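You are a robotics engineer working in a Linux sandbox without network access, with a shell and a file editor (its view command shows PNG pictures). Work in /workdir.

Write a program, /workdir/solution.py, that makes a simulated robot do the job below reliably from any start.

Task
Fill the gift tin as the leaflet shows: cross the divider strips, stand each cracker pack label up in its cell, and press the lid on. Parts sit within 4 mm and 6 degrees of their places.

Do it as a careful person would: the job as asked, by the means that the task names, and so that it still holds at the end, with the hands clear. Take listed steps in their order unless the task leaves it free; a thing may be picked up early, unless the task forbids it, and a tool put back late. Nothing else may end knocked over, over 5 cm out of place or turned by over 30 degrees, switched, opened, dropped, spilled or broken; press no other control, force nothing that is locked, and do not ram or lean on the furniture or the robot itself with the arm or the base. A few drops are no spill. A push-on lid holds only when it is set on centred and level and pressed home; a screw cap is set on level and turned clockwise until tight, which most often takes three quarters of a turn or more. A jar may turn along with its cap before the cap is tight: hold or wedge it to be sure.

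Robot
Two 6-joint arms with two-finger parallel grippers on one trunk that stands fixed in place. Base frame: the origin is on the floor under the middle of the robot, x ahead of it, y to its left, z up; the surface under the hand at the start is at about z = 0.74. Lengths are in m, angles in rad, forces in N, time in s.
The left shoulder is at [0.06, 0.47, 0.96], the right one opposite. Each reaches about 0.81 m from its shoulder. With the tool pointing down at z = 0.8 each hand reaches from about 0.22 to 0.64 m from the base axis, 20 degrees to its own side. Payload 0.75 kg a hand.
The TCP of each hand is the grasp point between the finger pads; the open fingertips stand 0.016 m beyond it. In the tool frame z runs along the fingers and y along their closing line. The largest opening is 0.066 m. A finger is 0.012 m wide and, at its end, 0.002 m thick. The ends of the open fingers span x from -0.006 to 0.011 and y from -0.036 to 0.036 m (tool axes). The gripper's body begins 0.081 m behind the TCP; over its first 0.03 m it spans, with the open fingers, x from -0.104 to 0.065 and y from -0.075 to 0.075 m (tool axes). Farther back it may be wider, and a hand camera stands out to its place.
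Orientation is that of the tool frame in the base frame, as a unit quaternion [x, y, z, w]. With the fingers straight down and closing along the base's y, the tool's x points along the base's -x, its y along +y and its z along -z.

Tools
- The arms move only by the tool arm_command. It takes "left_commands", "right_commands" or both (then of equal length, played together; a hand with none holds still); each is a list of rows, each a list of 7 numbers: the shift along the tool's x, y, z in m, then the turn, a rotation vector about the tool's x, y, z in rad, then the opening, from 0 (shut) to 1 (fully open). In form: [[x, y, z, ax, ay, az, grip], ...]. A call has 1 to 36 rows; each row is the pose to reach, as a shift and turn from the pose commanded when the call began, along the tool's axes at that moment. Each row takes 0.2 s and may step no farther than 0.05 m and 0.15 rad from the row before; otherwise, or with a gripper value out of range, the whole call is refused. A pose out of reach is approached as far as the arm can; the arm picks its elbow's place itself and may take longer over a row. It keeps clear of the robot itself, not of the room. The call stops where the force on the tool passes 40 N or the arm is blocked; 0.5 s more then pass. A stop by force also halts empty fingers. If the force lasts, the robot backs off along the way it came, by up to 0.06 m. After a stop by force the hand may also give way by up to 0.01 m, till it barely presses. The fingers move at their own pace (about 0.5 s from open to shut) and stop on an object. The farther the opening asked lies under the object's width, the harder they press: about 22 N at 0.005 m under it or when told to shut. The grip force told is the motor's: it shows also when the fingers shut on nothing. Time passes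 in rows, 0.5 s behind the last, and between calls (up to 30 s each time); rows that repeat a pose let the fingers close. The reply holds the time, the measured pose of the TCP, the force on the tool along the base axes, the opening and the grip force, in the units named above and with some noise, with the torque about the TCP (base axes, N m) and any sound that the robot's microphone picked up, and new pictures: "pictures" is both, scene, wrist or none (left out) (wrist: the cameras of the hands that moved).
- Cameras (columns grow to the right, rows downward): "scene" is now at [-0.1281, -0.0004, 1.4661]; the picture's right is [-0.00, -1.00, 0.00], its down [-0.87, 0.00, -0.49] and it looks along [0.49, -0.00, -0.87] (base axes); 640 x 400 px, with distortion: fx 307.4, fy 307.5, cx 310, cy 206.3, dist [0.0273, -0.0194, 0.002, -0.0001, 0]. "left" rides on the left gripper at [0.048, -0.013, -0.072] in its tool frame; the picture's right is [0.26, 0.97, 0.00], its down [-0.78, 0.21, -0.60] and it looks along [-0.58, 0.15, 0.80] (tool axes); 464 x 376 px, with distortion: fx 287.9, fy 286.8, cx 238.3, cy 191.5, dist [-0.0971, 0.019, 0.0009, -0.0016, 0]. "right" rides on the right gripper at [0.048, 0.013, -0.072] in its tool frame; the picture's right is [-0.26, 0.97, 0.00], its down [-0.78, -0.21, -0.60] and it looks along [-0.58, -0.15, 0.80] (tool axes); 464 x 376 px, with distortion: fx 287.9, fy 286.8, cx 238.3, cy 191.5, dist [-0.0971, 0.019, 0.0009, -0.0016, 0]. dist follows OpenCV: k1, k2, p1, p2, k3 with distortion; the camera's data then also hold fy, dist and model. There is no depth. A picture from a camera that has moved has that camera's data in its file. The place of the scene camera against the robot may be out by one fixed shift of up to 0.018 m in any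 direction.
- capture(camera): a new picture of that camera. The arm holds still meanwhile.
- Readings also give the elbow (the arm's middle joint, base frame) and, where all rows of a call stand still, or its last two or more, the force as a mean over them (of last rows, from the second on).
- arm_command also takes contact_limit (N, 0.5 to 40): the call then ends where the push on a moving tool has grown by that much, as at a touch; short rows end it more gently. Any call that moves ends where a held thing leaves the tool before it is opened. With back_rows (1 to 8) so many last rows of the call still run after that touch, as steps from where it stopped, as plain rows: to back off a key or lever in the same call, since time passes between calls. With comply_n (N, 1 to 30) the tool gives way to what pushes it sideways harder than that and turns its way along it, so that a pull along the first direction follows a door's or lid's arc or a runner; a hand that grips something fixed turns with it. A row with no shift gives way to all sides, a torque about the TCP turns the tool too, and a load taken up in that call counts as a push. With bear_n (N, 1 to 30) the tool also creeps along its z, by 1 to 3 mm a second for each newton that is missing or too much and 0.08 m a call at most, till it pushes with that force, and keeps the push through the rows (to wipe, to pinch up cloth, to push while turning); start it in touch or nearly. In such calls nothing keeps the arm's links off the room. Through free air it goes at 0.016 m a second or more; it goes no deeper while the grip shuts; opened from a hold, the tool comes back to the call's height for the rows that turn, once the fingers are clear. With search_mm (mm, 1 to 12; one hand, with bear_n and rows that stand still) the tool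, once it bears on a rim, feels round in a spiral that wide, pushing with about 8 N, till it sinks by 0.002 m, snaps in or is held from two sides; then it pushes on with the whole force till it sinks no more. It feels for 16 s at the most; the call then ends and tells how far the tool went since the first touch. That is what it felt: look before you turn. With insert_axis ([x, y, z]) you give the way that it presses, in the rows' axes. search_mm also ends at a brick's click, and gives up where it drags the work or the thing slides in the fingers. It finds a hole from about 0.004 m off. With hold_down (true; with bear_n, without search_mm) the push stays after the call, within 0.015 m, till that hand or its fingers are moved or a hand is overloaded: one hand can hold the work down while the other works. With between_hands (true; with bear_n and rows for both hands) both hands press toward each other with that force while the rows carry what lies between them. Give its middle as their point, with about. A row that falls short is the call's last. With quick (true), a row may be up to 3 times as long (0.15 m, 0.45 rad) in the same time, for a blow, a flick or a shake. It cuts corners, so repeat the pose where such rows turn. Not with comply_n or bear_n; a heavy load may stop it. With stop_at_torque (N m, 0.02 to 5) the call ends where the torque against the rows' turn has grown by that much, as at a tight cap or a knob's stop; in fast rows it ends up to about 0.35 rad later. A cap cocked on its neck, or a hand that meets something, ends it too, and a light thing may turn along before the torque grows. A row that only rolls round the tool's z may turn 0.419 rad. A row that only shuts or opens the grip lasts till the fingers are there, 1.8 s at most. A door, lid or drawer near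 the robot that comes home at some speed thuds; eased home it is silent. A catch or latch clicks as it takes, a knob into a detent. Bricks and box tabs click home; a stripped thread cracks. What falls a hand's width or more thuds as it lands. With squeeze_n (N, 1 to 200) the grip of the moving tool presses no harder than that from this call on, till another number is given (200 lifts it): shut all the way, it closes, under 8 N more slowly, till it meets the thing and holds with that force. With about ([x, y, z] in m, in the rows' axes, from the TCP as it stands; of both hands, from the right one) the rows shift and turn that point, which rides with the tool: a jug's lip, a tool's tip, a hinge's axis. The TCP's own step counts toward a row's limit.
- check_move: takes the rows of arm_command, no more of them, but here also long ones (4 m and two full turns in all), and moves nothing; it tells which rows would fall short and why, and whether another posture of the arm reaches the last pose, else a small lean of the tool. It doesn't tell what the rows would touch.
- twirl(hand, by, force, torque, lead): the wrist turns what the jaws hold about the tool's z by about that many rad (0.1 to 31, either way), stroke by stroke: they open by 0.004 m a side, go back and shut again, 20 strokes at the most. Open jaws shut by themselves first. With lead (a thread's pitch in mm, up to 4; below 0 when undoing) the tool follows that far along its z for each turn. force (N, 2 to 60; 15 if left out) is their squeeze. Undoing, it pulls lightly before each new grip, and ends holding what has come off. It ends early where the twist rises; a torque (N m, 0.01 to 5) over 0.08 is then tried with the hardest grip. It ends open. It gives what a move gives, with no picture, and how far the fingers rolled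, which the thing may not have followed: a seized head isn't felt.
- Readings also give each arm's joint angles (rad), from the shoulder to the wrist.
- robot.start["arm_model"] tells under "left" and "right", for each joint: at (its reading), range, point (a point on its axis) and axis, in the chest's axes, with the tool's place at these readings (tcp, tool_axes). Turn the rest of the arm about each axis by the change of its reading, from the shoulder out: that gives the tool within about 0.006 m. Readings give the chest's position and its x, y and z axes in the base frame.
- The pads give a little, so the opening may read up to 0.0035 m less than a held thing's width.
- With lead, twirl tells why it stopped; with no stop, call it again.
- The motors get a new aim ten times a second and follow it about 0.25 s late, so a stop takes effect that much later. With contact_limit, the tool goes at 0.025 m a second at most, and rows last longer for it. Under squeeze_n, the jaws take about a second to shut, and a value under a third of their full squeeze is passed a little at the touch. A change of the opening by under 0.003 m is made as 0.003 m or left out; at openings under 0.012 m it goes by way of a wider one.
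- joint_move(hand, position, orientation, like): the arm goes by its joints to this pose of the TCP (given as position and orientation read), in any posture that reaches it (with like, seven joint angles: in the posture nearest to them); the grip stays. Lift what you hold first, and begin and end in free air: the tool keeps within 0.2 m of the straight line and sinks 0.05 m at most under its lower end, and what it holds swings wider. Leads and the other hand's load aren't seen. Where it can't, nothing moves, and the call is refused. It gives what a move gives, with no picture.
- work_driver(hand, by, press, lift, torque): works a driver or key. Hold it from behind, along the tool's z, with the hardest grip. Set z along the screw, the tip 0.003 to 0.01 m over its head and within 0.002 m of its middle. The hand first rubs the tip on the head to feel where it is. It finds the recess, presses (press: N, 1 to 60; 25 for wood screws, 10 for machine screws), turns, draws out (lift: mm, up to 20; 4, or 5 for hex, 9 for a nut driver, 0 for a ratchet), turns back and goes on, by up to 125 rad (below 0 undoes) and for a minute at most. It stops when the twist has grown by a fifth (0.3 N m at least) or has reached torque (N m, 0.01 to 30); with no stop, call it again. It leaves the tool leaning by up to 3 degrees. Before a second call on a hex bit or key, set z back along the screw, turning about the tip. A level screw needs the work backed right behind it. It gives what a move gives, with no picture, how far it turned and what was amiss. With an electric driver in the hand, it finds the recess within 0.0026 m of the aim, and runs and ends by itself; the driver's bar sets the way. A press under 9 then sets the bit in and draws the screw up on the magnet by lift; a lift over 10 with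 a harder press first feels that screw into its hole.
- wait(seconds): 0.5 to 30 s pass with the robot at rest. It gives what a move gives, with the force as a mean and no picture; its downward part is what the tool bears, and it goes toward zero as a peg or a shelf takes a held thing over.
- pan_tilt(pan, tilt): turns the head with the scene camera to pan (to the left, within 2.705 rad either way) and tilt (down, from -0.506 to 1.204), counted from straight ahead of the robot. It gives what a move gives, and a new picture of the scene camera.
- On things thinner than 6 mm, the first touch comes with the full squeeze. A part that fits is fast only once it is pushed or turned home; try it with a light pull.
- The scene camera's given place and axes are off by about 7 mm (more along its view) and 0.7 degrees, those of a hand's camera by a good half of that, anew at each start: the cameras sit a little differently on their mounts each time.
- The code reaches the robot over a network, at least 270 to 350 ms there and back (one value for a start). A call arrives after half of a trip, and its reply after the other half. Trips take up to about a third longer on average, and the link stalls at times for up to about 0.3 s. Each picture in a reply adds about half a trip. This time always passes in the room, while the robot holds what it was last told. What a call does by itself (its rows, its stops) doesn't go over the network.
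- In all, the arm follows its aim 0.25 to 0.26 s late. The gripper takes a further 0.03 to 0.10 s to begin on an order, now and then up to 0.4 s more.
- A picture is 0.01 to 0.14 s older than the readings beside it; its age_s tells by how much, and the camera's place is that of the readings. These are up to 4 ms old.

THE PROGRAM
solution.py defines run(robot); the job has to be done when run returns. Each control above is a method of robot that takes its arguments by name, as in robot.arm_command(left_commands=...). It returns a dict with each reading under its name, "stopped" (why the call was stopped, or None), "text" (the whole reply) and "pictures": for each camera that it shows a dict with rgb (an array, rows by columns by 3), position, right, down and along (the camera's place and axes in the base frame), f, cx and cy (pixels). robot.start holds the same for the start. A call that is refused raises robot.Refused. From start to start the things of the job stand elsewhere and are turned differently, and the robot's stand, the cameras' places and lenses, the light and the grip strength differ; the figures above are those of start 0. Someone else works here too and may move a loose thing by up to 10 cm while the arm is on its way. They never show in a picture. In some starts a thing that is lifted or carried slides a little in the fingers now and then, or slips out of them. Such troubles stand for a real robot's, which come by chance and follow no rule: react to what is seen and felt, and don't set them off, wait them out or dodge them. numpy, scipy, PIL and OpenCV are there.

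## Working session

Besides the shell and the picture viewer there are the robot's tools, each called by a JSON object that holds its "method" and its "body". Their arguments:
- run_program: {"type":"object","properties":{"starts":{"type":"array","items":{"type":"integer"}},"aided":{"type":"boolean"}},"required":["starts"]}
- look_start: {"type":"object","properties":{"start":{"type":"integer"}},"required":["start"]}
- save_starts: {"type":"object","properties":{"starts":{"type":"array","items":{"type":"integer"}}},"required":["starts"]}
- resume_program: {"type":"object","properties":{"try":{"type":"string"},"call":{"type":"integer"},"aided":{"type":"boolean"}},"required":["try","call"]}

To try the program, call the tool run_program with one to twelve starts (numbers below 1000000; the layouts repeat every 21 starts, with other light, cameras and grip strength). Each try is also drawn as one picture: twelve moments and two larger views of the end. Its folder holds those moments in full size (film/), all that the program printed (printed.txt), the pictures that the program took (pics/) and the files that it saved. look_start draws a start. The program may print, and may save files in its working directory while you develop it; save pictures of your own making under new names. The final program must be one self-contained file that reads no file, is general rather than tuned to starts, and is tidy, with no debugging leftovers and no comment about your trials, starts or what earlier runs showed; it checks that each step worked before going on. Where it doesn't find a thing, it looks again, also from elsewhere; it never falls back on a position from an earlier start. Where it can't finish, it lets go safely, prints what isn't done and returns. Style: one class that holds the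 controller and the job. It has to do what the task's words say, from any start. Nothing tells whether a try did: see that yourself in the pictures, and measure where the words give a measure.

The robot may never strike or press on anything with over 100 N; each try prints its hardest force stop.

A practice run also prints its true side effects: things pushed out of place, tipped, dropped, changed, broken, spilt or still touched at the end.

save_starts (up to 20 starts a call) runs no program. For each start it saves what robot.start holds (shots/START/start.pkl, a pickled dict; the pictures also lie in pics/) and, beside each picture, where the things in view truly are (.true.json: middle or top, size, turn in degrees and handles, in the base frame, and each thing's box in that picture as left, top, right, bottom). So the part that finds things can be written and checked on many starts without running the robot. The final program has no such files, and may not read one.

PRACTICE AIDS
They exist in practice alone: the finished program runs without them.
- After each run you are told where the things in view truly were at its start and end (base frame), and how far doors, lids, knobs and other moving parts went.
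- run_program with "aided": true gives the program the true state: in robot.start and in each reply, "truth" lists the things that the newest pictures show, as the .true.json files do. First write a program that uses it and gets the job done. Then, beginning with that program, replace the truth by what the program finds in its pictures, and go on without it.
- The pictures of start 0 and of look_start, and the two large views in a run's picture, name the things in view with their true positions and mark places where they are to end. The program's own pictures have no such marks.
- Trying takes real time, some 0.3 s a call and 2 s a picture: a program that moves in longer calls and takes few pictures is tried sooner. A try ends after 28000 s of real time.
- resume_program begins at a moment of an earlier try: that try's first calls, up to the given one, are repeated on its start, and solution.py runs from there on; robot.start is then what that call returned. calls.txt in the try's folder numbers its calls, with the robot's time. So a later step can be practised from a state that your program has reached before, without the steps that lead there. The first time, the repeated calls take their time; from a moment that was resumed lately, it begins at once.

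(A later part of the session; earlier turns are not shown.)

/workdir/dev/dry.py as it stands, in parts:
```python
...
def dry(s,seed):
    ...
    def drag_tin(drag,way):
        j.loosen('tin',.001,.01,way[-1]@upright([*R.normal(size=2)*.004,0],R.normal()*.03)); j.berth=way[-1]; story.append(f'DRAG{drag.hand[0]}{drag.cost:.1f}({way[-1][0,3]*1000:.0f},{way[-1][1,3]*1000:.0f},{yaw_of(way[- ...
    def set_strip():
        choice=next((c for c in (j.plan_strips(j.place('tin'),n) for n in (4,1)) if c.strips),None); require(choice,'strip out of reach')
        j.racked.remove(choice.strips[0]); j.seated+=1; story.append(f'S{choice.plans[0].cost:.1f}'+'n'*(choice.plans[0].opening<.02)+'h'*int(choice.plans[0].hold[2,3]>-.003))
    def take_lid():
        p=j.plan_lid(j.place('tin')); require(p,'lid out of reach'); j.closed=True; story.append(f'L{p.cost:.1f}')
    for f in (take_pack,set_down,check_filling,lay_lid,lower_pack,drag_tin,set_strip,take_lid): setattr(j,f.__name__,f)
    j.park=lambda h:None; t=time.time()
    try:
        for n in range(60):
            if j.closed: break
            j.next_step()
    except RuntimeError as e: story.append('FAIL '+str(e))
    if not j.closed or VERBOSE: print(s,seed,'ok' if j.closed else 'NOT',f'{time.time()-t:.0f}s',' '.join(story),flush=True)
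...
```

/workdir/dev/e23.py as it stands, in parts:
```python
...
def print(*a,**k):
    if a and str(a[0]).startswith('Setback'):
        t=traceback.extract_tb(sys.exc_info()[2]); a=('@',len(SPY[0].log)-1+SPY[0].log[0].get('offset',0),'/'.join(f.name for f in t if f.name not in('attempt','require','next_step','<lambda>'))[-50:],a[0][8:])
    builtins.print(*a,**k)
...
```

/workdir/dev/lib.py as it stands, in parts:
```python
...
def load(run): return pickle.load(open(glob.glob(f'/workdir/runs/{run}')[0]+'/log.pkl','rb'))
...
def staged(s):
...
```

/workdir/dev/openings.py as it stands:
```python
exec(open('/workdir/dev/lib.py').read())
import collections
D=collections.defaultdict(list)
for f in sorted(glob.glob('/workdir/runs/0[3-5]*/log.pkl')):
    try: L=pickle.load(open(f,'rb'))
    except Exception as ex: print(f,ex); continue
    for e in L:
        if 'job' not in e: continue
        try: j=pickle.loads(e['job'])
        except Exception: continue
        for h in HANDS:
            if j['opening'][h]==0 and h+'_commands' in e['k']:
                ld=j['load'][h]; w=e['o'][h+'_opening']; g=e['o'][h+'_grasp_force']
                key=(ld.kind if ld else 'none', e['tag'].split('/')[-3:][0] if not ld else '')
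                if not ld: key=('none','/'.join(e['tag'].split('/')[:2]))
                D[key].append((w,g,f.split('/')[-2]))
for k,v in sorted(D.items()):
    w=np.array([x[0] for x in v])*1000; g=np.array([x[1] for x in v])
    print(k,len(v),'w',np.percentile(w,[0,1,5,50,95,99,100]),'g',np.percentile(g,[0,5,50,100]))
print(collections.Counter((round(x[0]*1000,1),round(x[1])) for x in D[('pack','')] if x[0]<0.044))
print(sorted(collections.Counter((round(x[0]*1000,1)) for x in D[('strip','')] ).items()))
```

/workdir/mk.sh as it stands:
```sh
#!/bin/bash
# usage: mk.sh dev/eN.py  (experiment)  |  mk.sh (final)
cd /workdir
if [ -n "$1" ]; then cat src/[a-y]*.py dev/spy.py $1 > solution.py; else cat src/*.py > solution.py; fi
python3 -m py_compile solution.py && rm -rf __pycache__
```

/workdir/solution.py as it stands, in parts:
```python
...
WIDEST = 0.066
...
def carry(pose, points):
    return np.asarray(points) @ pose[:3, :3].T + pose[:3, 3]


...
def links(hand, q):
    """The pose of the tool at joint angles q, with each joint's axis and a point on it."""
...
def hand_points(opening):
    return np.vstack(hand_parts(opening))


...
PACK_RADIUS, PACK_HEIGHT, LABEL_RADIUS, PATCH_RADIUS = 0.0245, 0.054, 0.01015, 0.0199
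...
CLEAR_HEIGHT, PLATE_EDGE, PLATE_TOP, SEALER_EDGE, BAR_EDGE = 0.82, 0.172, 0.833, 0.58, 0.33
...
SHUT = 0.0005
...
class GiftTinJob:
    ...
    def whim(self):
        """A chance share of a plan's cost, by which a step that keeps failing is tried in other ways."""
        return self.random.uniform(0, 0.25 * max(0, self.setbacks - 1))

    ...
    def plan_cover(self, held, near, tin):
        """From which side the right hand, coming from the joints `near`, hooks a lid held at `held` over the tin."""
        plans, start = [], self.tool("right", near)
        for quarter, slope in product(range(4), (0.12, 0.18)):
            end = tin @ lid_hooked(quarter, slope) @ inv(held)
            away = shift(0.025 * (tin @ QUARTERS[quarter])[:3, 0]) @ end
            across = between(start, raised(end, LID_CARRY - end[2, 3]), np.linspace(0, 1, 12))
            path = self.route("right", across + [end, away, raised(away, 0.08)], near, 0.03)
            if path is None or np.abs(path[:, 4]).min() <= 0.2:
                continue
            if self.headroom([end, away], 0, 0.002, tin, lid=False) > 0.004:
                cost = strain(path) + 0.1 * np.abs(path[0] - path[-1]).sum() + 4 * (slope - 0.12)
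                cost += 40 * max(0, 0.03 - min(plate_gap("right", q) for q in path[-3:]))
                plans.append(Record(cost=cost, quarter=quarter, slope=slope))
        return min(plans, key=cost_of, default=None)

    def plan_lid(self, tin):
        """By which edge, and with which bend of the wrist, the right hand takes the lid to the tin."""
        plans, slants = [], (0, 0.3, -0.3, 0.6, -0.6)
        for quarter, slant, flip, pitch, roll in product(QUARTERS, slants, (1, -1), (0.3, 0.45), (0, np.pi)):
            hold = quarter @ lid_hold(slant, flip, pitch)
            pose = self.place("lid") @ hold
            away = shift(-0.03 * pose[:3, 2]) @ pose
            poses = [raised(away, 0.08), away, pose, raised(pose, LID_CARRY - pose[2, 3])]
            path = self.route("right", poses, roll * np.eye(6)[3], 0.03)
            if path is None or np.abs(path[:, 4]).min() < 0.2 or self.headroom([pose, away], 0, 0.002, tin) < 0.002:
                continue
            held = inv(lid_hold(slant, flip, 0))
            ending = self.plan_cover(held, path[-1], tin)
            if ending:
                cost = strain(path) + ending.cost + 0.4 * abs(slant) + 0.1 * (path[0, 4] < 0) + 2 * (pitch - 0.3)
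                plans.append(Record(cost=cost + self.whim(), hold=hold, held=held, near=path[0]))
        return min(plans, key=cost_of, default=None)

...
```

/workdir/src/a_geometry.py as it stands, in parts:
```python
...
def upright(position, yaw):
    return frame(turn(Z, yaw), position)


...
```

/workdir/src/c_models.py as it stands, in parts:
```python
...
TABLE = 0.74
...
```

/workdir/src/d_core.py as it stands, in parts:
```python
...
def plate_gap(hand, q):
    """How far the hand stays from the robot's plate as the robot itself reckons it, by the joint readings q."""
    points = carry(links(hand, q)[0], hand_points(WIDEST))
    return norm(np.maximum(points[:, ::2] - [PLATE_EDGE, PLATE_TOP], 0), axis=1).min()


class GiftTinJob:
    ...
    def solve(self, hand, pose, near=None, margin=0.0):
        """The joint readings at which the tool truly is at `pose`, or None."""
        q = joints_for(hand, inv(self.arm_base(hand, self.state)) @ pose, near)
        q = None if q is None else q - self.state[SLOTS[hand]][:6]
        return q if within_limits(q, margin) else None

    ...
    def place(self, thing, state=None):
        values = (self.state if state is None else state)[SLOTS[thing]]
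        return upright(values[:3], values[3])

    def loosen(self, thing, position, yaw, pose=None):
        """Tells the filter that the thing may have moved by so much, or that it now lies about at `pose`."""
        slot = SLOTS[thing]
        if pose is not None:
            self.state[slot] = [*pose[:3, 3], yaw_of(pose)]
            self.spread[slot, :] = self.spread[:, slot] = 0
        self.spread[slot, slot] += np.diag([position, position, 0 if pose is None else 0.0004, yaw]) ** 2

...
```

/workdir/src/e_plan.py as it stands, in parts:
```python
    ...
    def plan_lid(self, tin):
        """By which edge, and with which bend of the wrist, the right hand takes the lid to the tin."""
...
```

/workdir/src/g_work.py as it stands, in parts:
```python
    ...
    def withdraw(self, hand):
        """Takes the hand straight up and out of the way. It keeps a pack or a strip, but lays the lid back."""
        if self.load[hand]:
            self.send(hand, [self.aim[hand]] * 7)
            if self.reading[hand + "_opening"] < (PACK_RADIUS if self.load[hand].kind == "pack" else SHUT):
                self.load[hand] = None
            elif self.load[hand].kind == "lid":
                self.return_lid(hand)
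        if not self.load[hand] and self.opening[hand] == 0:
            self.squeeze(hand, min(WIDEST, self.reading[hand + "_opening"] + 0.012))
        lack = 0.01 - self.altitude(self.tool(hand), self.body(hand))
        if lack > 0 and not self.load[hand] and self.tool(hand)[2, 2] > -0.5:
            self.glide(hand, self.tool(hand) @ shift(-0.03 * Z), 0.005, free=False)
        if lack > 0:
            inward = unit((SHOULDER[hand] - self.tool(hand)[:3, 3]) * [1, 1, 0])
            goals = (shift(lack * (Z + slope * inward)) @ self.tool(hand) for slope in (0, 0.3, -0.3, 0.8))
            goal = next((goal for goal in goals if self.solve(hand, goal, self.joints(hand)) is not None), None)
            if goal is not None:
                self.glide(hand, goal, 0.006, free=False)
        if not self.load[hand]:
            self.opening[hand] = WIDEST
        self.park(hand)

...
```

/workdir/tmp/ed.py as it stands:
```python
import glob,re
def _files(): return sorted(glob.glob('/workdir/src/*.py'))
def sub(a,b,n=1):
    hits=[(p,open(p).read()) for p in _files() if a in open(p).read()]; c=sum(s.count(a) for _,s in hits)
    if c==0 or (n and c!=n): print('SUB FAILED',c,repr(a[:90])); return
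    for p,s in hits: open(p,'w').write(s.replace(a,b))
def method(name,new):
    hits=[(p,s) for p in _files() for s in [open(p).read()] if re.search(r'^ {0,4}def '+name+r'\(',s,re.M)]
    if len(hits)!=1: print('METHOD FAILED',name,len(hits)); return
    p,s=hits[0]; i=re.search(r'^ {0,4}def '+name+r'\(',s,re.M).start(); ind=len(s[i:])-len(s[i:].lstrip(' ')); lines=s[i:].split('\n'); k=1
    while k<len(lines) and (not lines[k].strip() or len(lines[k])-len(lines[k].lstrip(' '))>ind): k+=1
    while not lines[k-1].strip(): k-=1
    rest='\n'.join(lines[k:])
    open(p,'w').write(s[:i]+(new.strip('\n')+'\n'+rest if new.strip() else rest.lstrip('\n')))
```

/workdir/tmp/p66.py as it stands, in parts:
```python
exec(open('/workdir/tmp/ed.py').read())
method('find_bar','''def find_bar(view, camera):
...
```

```bash
cd /workdir; sed -i 's/    j.park=lambda h:None; /    j.locate_pack=lambda h,f,near:near; j.park=lambda h:None; /' dev/dry.py dev/synth.py; grep -c locate_pack dev/dry.py dev/synth.py; ./mk.sh; python3 dev/lint.py 120 v; export OMP_NUM_THREADS=1; time (python3 dev/dry.py "range(0,21,2)" "[1]" v > tmp/d1.txt 2>&1 & python3 dev/dry.py "range(1,21,2)" "[1]" v > tmp/d2.txt 2>&1; wait); cat tmp/d1.txt tmp/d2.txt | cut -c1-210
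```

```text
dev/dry.py:1
dev/synth.py:0
unused ['__init__']
unused local pack_edges {'eye'}
unused local calibrate_mount {'eye'}
undefined top k
undefined top quarter
undefined top y
undefined top side
undefined top outward
undefined top half
undefined top along
undefined top height
undefined top depth
attrs unknown [] once []
2249 lines; 0 long
0 1 ok 9s l0.0A l0.0A DRAGl0.1(295,10,-0.0) S0.2 S0.0 S0.1 S0.0 l-0.4^2 l0.3^2 l0.0^2 l0.0^2 l0.0^2 l0.0^13 l-0.1^14 l0.0^13 l0.1^15 L0.3
2 1 ok 9s l0.0A DRAGr0.2(295,10,0.0) S0.2 S0.1 S0.1 S0.0 l0.0^2 l0.2^2 l0.1^2 l0.0^2 l0.0^2 l-0.6^10 l-0.4^10 l-0.1^14 l0.2^15 L0.6
4 1 ok 9s l0.0A l0.0A l0.0A DRAGr0.0(295,10,-0.0) S0.0 S0.0 S0.0 S0.0 l0.0^2 l0.3^2 l0.0^2 l0.0^2 l0.0^2 l0.0^13 l-0.1^14 l0.0^13 l-0.7A l0.1^15 L0.4
6 1 ok 8s l0.0A DRAGl0.1(295,13,-0.0) S0.0 S0.0 S0.0 S0.0 l0.0^2 l0.0^2 l0.0^2 l0.0^2 l0.0^2 l0.3^14 l0.0^13 l0.0^13 l-0.1^14 L0.5
8 1 ok 10s l0.0A l0.0A DRAGr0.0(295,10,0.0) S0.0 S0.0 S0.1 S0.0 l0.0^2 l-0.6^2 l0.3^2 l0.0^2 l0.0^2 l0.2^15 l0.0^13 l-0.1^14 l0.0^13 L0.3
10 1 ok 42s l0.0A l0.0A l0.0A DRAGr0.0(295,40,-0.0) S0.0 S0.1 S0.4 S0.0 l0.0^2 l0.2^2 l0.0^2 l0.0^2 l0.0^2 l0.1^15 l0.0^13 l-0.1^14 l-1.0A l0.0^13 L1.0
12 1 ok 9s l0.0A l0.0A DRAGl0.0(295,7,-0.0) S0.0 S0.0 S0.0 S0.0 l0.0^2 r0.3^2 l0.0^2 l0.0^2 l0.0^2 l0.0^13 l0.0^13 l-0.1^14 l0.2^15 L0.4
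14 1 ok 9s r0.0A l0.0A DRAGr0.0(295,10,-0.0) S0.0 S0.0 S0.0 S0.0 l0.0^2 l0.3^2 l0.0^2 l0.0^2 l0.0^2 l0.3^14 r0.0^13 l0.0^13 l-0.8A l0.0^13 L0.5
16 1 ok 38s l0.0A l0.0A DRAGl0.0(295,88,0.3) S0.2 S0.5 S0.8 S0.3n l0.0^2 l-0.6^2 l0.0^2 l0.0^2 l0.0^2 l0.2^15 l-0.1^14 l0.0^13 l0.0^13 L0.5
18 1 ok 11s DRAGr0.1(295,10,0.0) S0.0 S0.0 S0.1n S0.2 l0.0^2 l0.3^2 l0.0^2 l0.0^2 l0.0^2 l-0.1^14 l0.0^13 l0.0^13 l-0.9A l0.2^15 L0.3
20 1 ok 10s l0.0A l0.0A l0.0A DRAGr0.0(295,10,-0.0) S0.0 S0.0 S0.0 S0.0 l0.0^2 l0.3^2 l0.0^2 l-1.0A l0.0^2 l-0.7A l0.0^2 l0.0^13 l-0.1^14 r0.0^13 l0.0^13 L0.4
1 1 ok 11s l0.0A DRAGl0.0(295,10,0.0) S0.1 S0.0 S0.2 S0.0 l0.0^2 l0.0^2 l0.0^2 l0.0^2 r-0.8A l0.0^2 l0.2^15 l-0.1^14 l0.0^13 l0.0^13 L0.3
3 1 ok 8s l0.0A l0.0A DRAGr0.0(295,10,-0.0) S0.0 S0.0 S0.0 S0.0 l-0.8A l0.0^2 l-0.6^2 l0.1^2 l0.0^2 l0.0^2 l-0.6^10 r0.3^14 l-0.1^14 l0.1^15 L0.9
5 1 ok 7s DRAGl0.0(295,10,0.0) S0.1 S0.0 S0.0 S0.0 l0.1^2 l-0.6^2 r-0.6^2 l-0.6^2 l0.0^2 l0.1^15 l0.0^13 l-0.1^14 l0.0^13 L0.8
7 1 ok 9s r0.0A l0.0A l0.0A DRAGr0.0(295,10,0.0) S0.0 S0.0 S0.0 S0.0 l0.0^2 l0.3^2 l0.0^2 r0.0^2 l0.0^2 l0.0^13 l0.0^13 l-0.1^14 l0.2^15 L0.5
9 1 ok 10s l0.0A l0.0A DRAGr0.0(295,10,0.0) S0.0 S0.0 S0.0 S0.1 l0.0^2 l-0.6^2 l0.2^2 r0.0^2 l0.0^2 l-0.6^10 l0.1^15 l-0.1^14 l0.0^13 L0.4
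11 1 ok 39s l0.0A r0.0A r0.0A DRAGr0.1(295,10,0.0) S0.4nh S0.1 S0.1 S0.2 l0.0^2 l-0.6^2 l0.3^2 r0.0^2 r0.1^2 l-0.6^10 l0.0^13 l-0.1^14 l0.2^15 L0.4
13 1 ok 9s l0.0A DRAGl0.0(295,10,0.0) S0.0 S0.0 S0.0 S0.0 l0.0^2 l0.0^2 l0.0^2 l0.0^2 l0.0^2 l-0.6^10 l0.0^13 l-0.1^14 l0.1^15 L0.4
15 1 ok 8s l0.0A l0.0A DRAGr0.3(295,10,-0.0) S0.1 S0.0 S0.0 S0.2 l0.0^2 l-0.4^2 l0.0^2 l0.0^2 l0.0^2 l0.0^13 l-0.1^14 l0.0^13 l-0.8A l0.1^15 L0.3
17 1 ok 8s l0.0A DRAGr0.0(295,10,0.0) S0.2 S0.0 S0.0 S0.0 l0.0^2 l-0.6^2 l0.0^2 l0.0^2 r-0.8A l0.0^2 l0.0^13 l-0.1^14 l0.0^13 l0.6A l0.1^15 L0.5
19 1 ok 9s l0.0A DRAGr0.0(295,10,-0.0) S0.0 S0.0 S0.0 S0.0 l0.0^2 l-0.4^2 l0.0^2 l0.0^2 r0.9A l0.0^2 l0.1^15 l-0.1^14 l0.0^13 l0.0^13 L0.3
real	2m43.983s
user	4m40.569s
sys	0m0.075s
```

```bash
cd /workdir; cat >> dev/openings.py <<'E'
for k in ('pack','strip','lid'): print(k,[(round(x[0]*1000,1),x[1],x[2]) for x in D[(k,'')] if x[1]<7 and x[0]>(0.04 if k=='pack' else 0)])
E
python3 dev/openings.py | tail -3; awk 'NR>=495 && NR<=530' runs/051_start423/calls.txt | tr '\n' ';'; python3 - <<'E'
import glob,os
for run in ('051_start421','051_start423'):
    calls=[l.split() for l in open(f'/workdir/runs/{run}/calls.txt')]
    caps=[c for c in calls if c[3] in('capture','pan_tilt')]
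    F=sorted(f for f in os.listdir(f'/workdir/runs/{run}/pics') if f.endswith('png') and not f.startswith('000'))
    print(run,len(caps),len(F),[(c[0],f) for c,f in zip(caps,F) if 'scene' in f])
E
```

```text
pack [(43.7, 0.2, '045_start103')]
strip []
lid []
495 1538.2 s arm_command;496 1539.2 s joint_move;497 1539.6 s capture;498 1544.9 s arm_command;499 1547.2 s arm_command;500 1553.5 s arm_command;501 1553.8 s capture;502 1560.3 s arm_command;503 1565.4 s arm_command;504 1565.7 s capture;505 1572.3 s arm_command;506 1577.2 s arm_command;507 1577.5 s capture;508 1582.2 s arm_command;509 1583.7 s arm_command;510 1587.5 s arm_command;511 1591.8 s arm_command;512 1596.9 s arm_command;513 1602.3 s arm_command;514 1603.4 s joint_move;515 1603.8 s capture;516 1610.2 s arm_command;517 1610.6 s capture;518 1616.9 s arm_command;519 1617.2 s capture;520 1623.5 s arm_command;521 1629.2 s arm_command;522 1629.6 s capture;523 1636.7 s arm_command;524 1638.3 s arm_command;525 1638.7 s capture;526 1645.0 s arm_command;527 1652.0 s arm_command;528 1652.4 s capture;529 1658.7 s arm_command;530 1664.9 s arm_command;051_start421 93 93 [('1', '001_scene.png'), ('4', '004_scene.png'), ('215', '258_scene.png'), ('323', '372_scene.png')]
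051_start423 115 115 [('1', '001_scene.png'), ('4', '004_scene.png'), ('212', '257_scene.png'), ('452', '510_scene.png'), ('478', '537_scene.png'), ('515', '575_scene.png')]
```

```bash
cd /workdir; cat runs/051_start423/pics/567_right.json; echo;  cat runs/051_start423/pics/602_right.json; echo; ls runs/051_start421/pics | grep png | sed -n 44,60p | tr '\n' ' ';  awk 'NR>=305 && NR<=324' runs/051_start421/calls.txt | tr '\n' ';'; cat > tmp/t.py <<'E'
exec(open('/workdir/dev/lib.py').read())
for s in range(21):
    j=staged(s); j.loosen('tin',.001,.01,upright([.295,.01,TABLE],0)); j.seated=4; j.racked=[]; j.packs=[]
    p=j.plan_lid(j.place('tin'))
    if not p: print(s,None); continue
    pose=j.place('lid')@p.hold; q=j.solve('right',pose,p.near)
    print(s,j.place('lid')[:2,3]*1000,'cost %.2f'%p.cost,'plate gap %.0f'%(1000*plate_gap('right',q)),q,pose[:3,2])
E
python3 tmp/t.py; grep -n "^LIMITS\|^RANGE\|def within_limits" -A4 src/a_geometry.py; grep -n "def strain" -A6 src/*.py
```

```text
{"position": [0.3196, -0.6435, 0.9138], "right": [-0.4264, -0.2, -0.8821], "down": [-0.9044, 0.0757, 0.42], "along": [-0.0173, 0.9769, -0.2132], "f": 287.9, "cx": 238.3, "cy": 191.5, "fy": 286.8, "dist": [-0.0971, 0.019, 0.0009, -0.0016, 0], "model": "radial", "age_s": 0.047}
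{"position": [0.4024, -0.3093, 0.9321], "right": [-0.0738, -0.4969, 0.8646], "down": [-0.9471, 0.3065, 0.0952], "along": [-0.3123, -0.8118, -0.4933], "f": 287.9, "cx": 238.3, "cy": 191.5, "fy": 286.8, "dist": [-0.0971, 0.019, 0.0009, -0.0016, 0], "model": "radial", "age_s": 0.025}
281_left.png 290_left.png 293_left.png 295_left.png 300_left.png 311_left.png 314_left.png 316_left.png 322_left.png 331_left.png 334_left.png 336_left.png 344_left.png 353_left.png 360_right.png 362_right.png 372_scene.png 305 963.0 s capture;306 970.0 s arm_command;307 974.6 s arm_command;308 975.6 s joint_move;309 982.3 s arm_command;310 988.9 s arm_command;311 989.2 s capture;312 992.7 s arm_command;313 993.0 s capture;314 996.4 s arm_command;315 998.9 s arm_command;316 1002.3 s arm_command;317 1006.1 s arm_command;318 1008.4 s arm_command;319 1010.0 s arm_command;320 1016.6 s arm_command;321 1023.1 s arm_command;322 1024.2 s joint_move;323 1024.5 s capture;324 1031.2 s arm_command;0 [ 387. -365.] cost 0.25 plate gap 45 [-0.66  0.68  2.38  1.32  1.29 -1.48] [ 0.4   0.87 -0.3 ]
1 [ 427. -349.] cost 0.35 plate gap 200 [-0.42  0.85  1.75  1.02  1.54 -1.09] [-0.05  0.95 -0.3 ]
2 [ 517. -341.] cost 0.58 plate gap 54 [-0.08  0.67  2.53  2.34  1.31  1.53] [ 0.71  0.64 -0.3 ]
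3 [ 426. -494.] cost 0.94 plate gap 10 [-0.91  0.54  2.55  1.54  1.12 -1.51] [ 0.71  0.56 -0.43]
4 [ 488. -478.] cost 0.44 plate gap 219 [-0.66  0.97  1.44  1.01  1.65 -0.94] [ 0.17  0.94 -0.3 ]
5 [ 392. -387.] cost 0.75 plate gap 235 [-0.33  0.93  1.4   0.67  1.76 -1.05] [-0.44  0.79 -0.43]
6 [ 437. -369.] cost 0.54 plate gap 161 [-0.52  0.77  1.97  1.17  1.41 -1.19] [ 0.2   0.93 -0.3 ]
7 [ 507. -459.] cost 0.55 plate gap 39 [-0.56  0.67  2.46  1.87  1.27  1.58] [ 0.73  0.62 -0.3 ]
8 [ 403. -434.] cost 0.38 plate gap 154 [-0.66  0.83  1.78  0.91  1.58 -1.14] [ 0.07  0.95 -0.3 ]
9 [ 571. -433.] cost 0.37 plate gap 75 [ 0.09  0.67  2.51  0.03 -1.31  1.57] [ 0.95  0.05 -0.3 ]
10 [ 461. -465.] cost 1.00 plate gap 17 [-0.56  0.55  2.73  2.19  1.2  -1.69] [ 0.81  0.38 -0.43]
11 [ 541. -495.] cost 0.36 plate gap 45 [-0.22  0.68  2.59 -0.26 -1.4   1.53] [ 0.95  0.05 -0.3 ]
12 [ 580. -340.] cost 0.39 plate gap 84 [ 0.56  0.68  2.35  0.63 -1.18  1.5 ] [ 0.95 -0.05 -0.3 ]
13 [ 389. -347.] cost 0.56 plate gap 159 [-0.46  0.79  1.92  1.01  1.49 -1.19] [-0.03  0.95 -0.3 ]
14 [ 513. -466.] cost 0.54 plate gap 47 [-0.58  0.67  2.41  1.82  1.26  1.63] [ 0.72  0.63 -0.3 ]
15 [ 481. -396.] cost 0.35 plate gap 212 [-0.52  0.86  1.71  1.12  1.5  -1.03] [ 0.17  0.94 -0.3 ]
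16 [ 594. -286.] cost 0.14 plate gap 142 [ 0.02  0.7   2.23  2.47  1.1  -1.43] [ 0.76  0.57 -0.3 ]
17 [ 453. -446.] cost 0.52 plate gap 229 [-0.57  1.    1.37  0.89  1.76 -0.96] [-0.07  0.95 -0.3 ]
18 [ 569. -350.] cost 0.32 plate gap 257 [-0.36  0.89  1.63  1.37  1.34 -0.93] [ 0.31  0.9  -0.3 ]
19 [ 481. -451.] cost 0.28 plate gap 111 [-0.7   0.76  2.01  1.31  1.35 -1.2 ] [ 0.49  0.82 -0.3 ]
20 [ 569. -490.] cost 0.36 plate gap 74 [-0.13  0.67  2.52 -0.14 -1.32  1.56] [ 0.96  0.02 -0.3 ]
153:def within_limits(q, margin=0.0):
154-    return q is not None and bool(np.all((q >= LOWEST + margin) & (q <= HIGHEST - margin)))
155-
156-
157-def camera_mount(hand):
src/a_geometry.py:204:def strain(joints):
src/a_geometry.py-205-    """How awkward these joint angles are: near a limit, or with the wrist nearly straight."""
src/a_geometry.py-206-    q = np.atleast_2d(joints)
src/a_geometry.py-207-    room = np.minimum(q - LOWEST, HIGHEST - q).min()
src/a_geometry.py-208-    return 2 * max(0, 0.2 - room) + 2 * max(0, 0.4 - np.abs(q[:, 4]).min())
src/a_geometry.py-209-
src/a_geometry.py-210-
```

```bash
cd /workdir; cat > tmp/p67.py <<'E'
exec(open('/workdir/tmp/ed.py').read())
method('plate_gap','''def crowding(hand, path):
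    """How awkwardly near the robot's plate the hand comes as the robot itself reckons it, by these joint readings."""
    points = np.vstack([carry(links(hand, q)[0], hand_points(WIDEST)) for q in path])
    return 40 * max(0, 0.03 - norm(np.maximum(points[:, ::2] - [PLATE_EDGE, PLATE_TOP], 0), axis=1).min())
''')
sub('''                cost += 40 * max(0, 0.03 - min(plate_gap("right", q) for q in path[-3:]))
                plans.append(Record(cost=cost, quarter=quarter, slope=slope))
''','''                plans.append(Record(cost=cost + crowding("right", path[-3:]), quarter=quarter, slope=slope))
''')
sub('''                plans.append(Record(cost=cost + self.whim(), hold=hold, held=held, near=path[0]))
''','''                cost += crowding("right", path) + self.whim()
                plans.append(Record(cost=cost, hold=hold, held=held, near=path[0]))
''')
sub('''            if self.reading[hand + "_opening"] < (PACK_RADIUS if self.load[hand].kind == "pack" else SHUT):
''','''            narrowest = PACK_RADIUS if self.load[hand].kind == "pack" else SHUT
            if self.reading[hand + "_opening"] < narrowest or self.reading[hand + "_grasp_force"] < 3:
''')
E
python3 tmp/p67.py; sed -i "s/'plate gap %.0f'%(1000\*plate_gap('right',q))/'crowd %.2f'%crowding('right',[q,p.near])/" tmp/t.py; python3 tmp/t.py | sed -n '4p;11p'; ./mk.sh; python3 dev/lint.py 120 | tail -2; python3 dev/dry.py "[3,10]" "[2]" v; cp solution.py bak/final_054.py; cp -r src bak/src_054; python3 -c "
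print([(n,n%21) for n in (506,508,515,520,507,514,509,511,519,521,522,523)])"
```

```text
3 [ 426. -494.] cost 1.13 crowd 0.00 [ 0.73  0.66  2.06  2.08 -1.3   1.16] [ 0.32 -0.84 -0.43]
10 [ 461. -465.] cost 1.04 crowd 0.00 [-0.57  1.09  1.16  0.86  1.87 -0.9 ] [-0.13  0.95 -0.3 ]
attrs unknown [] once []
2250 lines; 0 long
3 2 ok 9s l0.0A l0.0A DRAGr0.0(295,10,0.0) S0.0 S0.0 S0.0 S0.0 l-0.7A l0.0^2 l-0.6^2 l0.0^2 l0.0^2 l0.0^2 l-0.6^10 r0.2^15 l-0.1^14 l0.1^15 L0.9
10 2 ok 44s l0.0A l0.0A DRAGr0.0(295,40,-0.0) S0.0 S0.1 S0.4 S0.0 l0.0^2 l0.2^2 l0.0^2 l0.0^2 l0.0^2 l0.0^13 l0.0^16 l-0.1^14 l-1.0A l0.0^13 L1.0
[(506, 2), (508, 4), (515, 11), (520, 16), (507, 3), (514, 10), (509, 5), (511, 7), (519, 15), (521, 17), (522, 18), (523, 19)]
```

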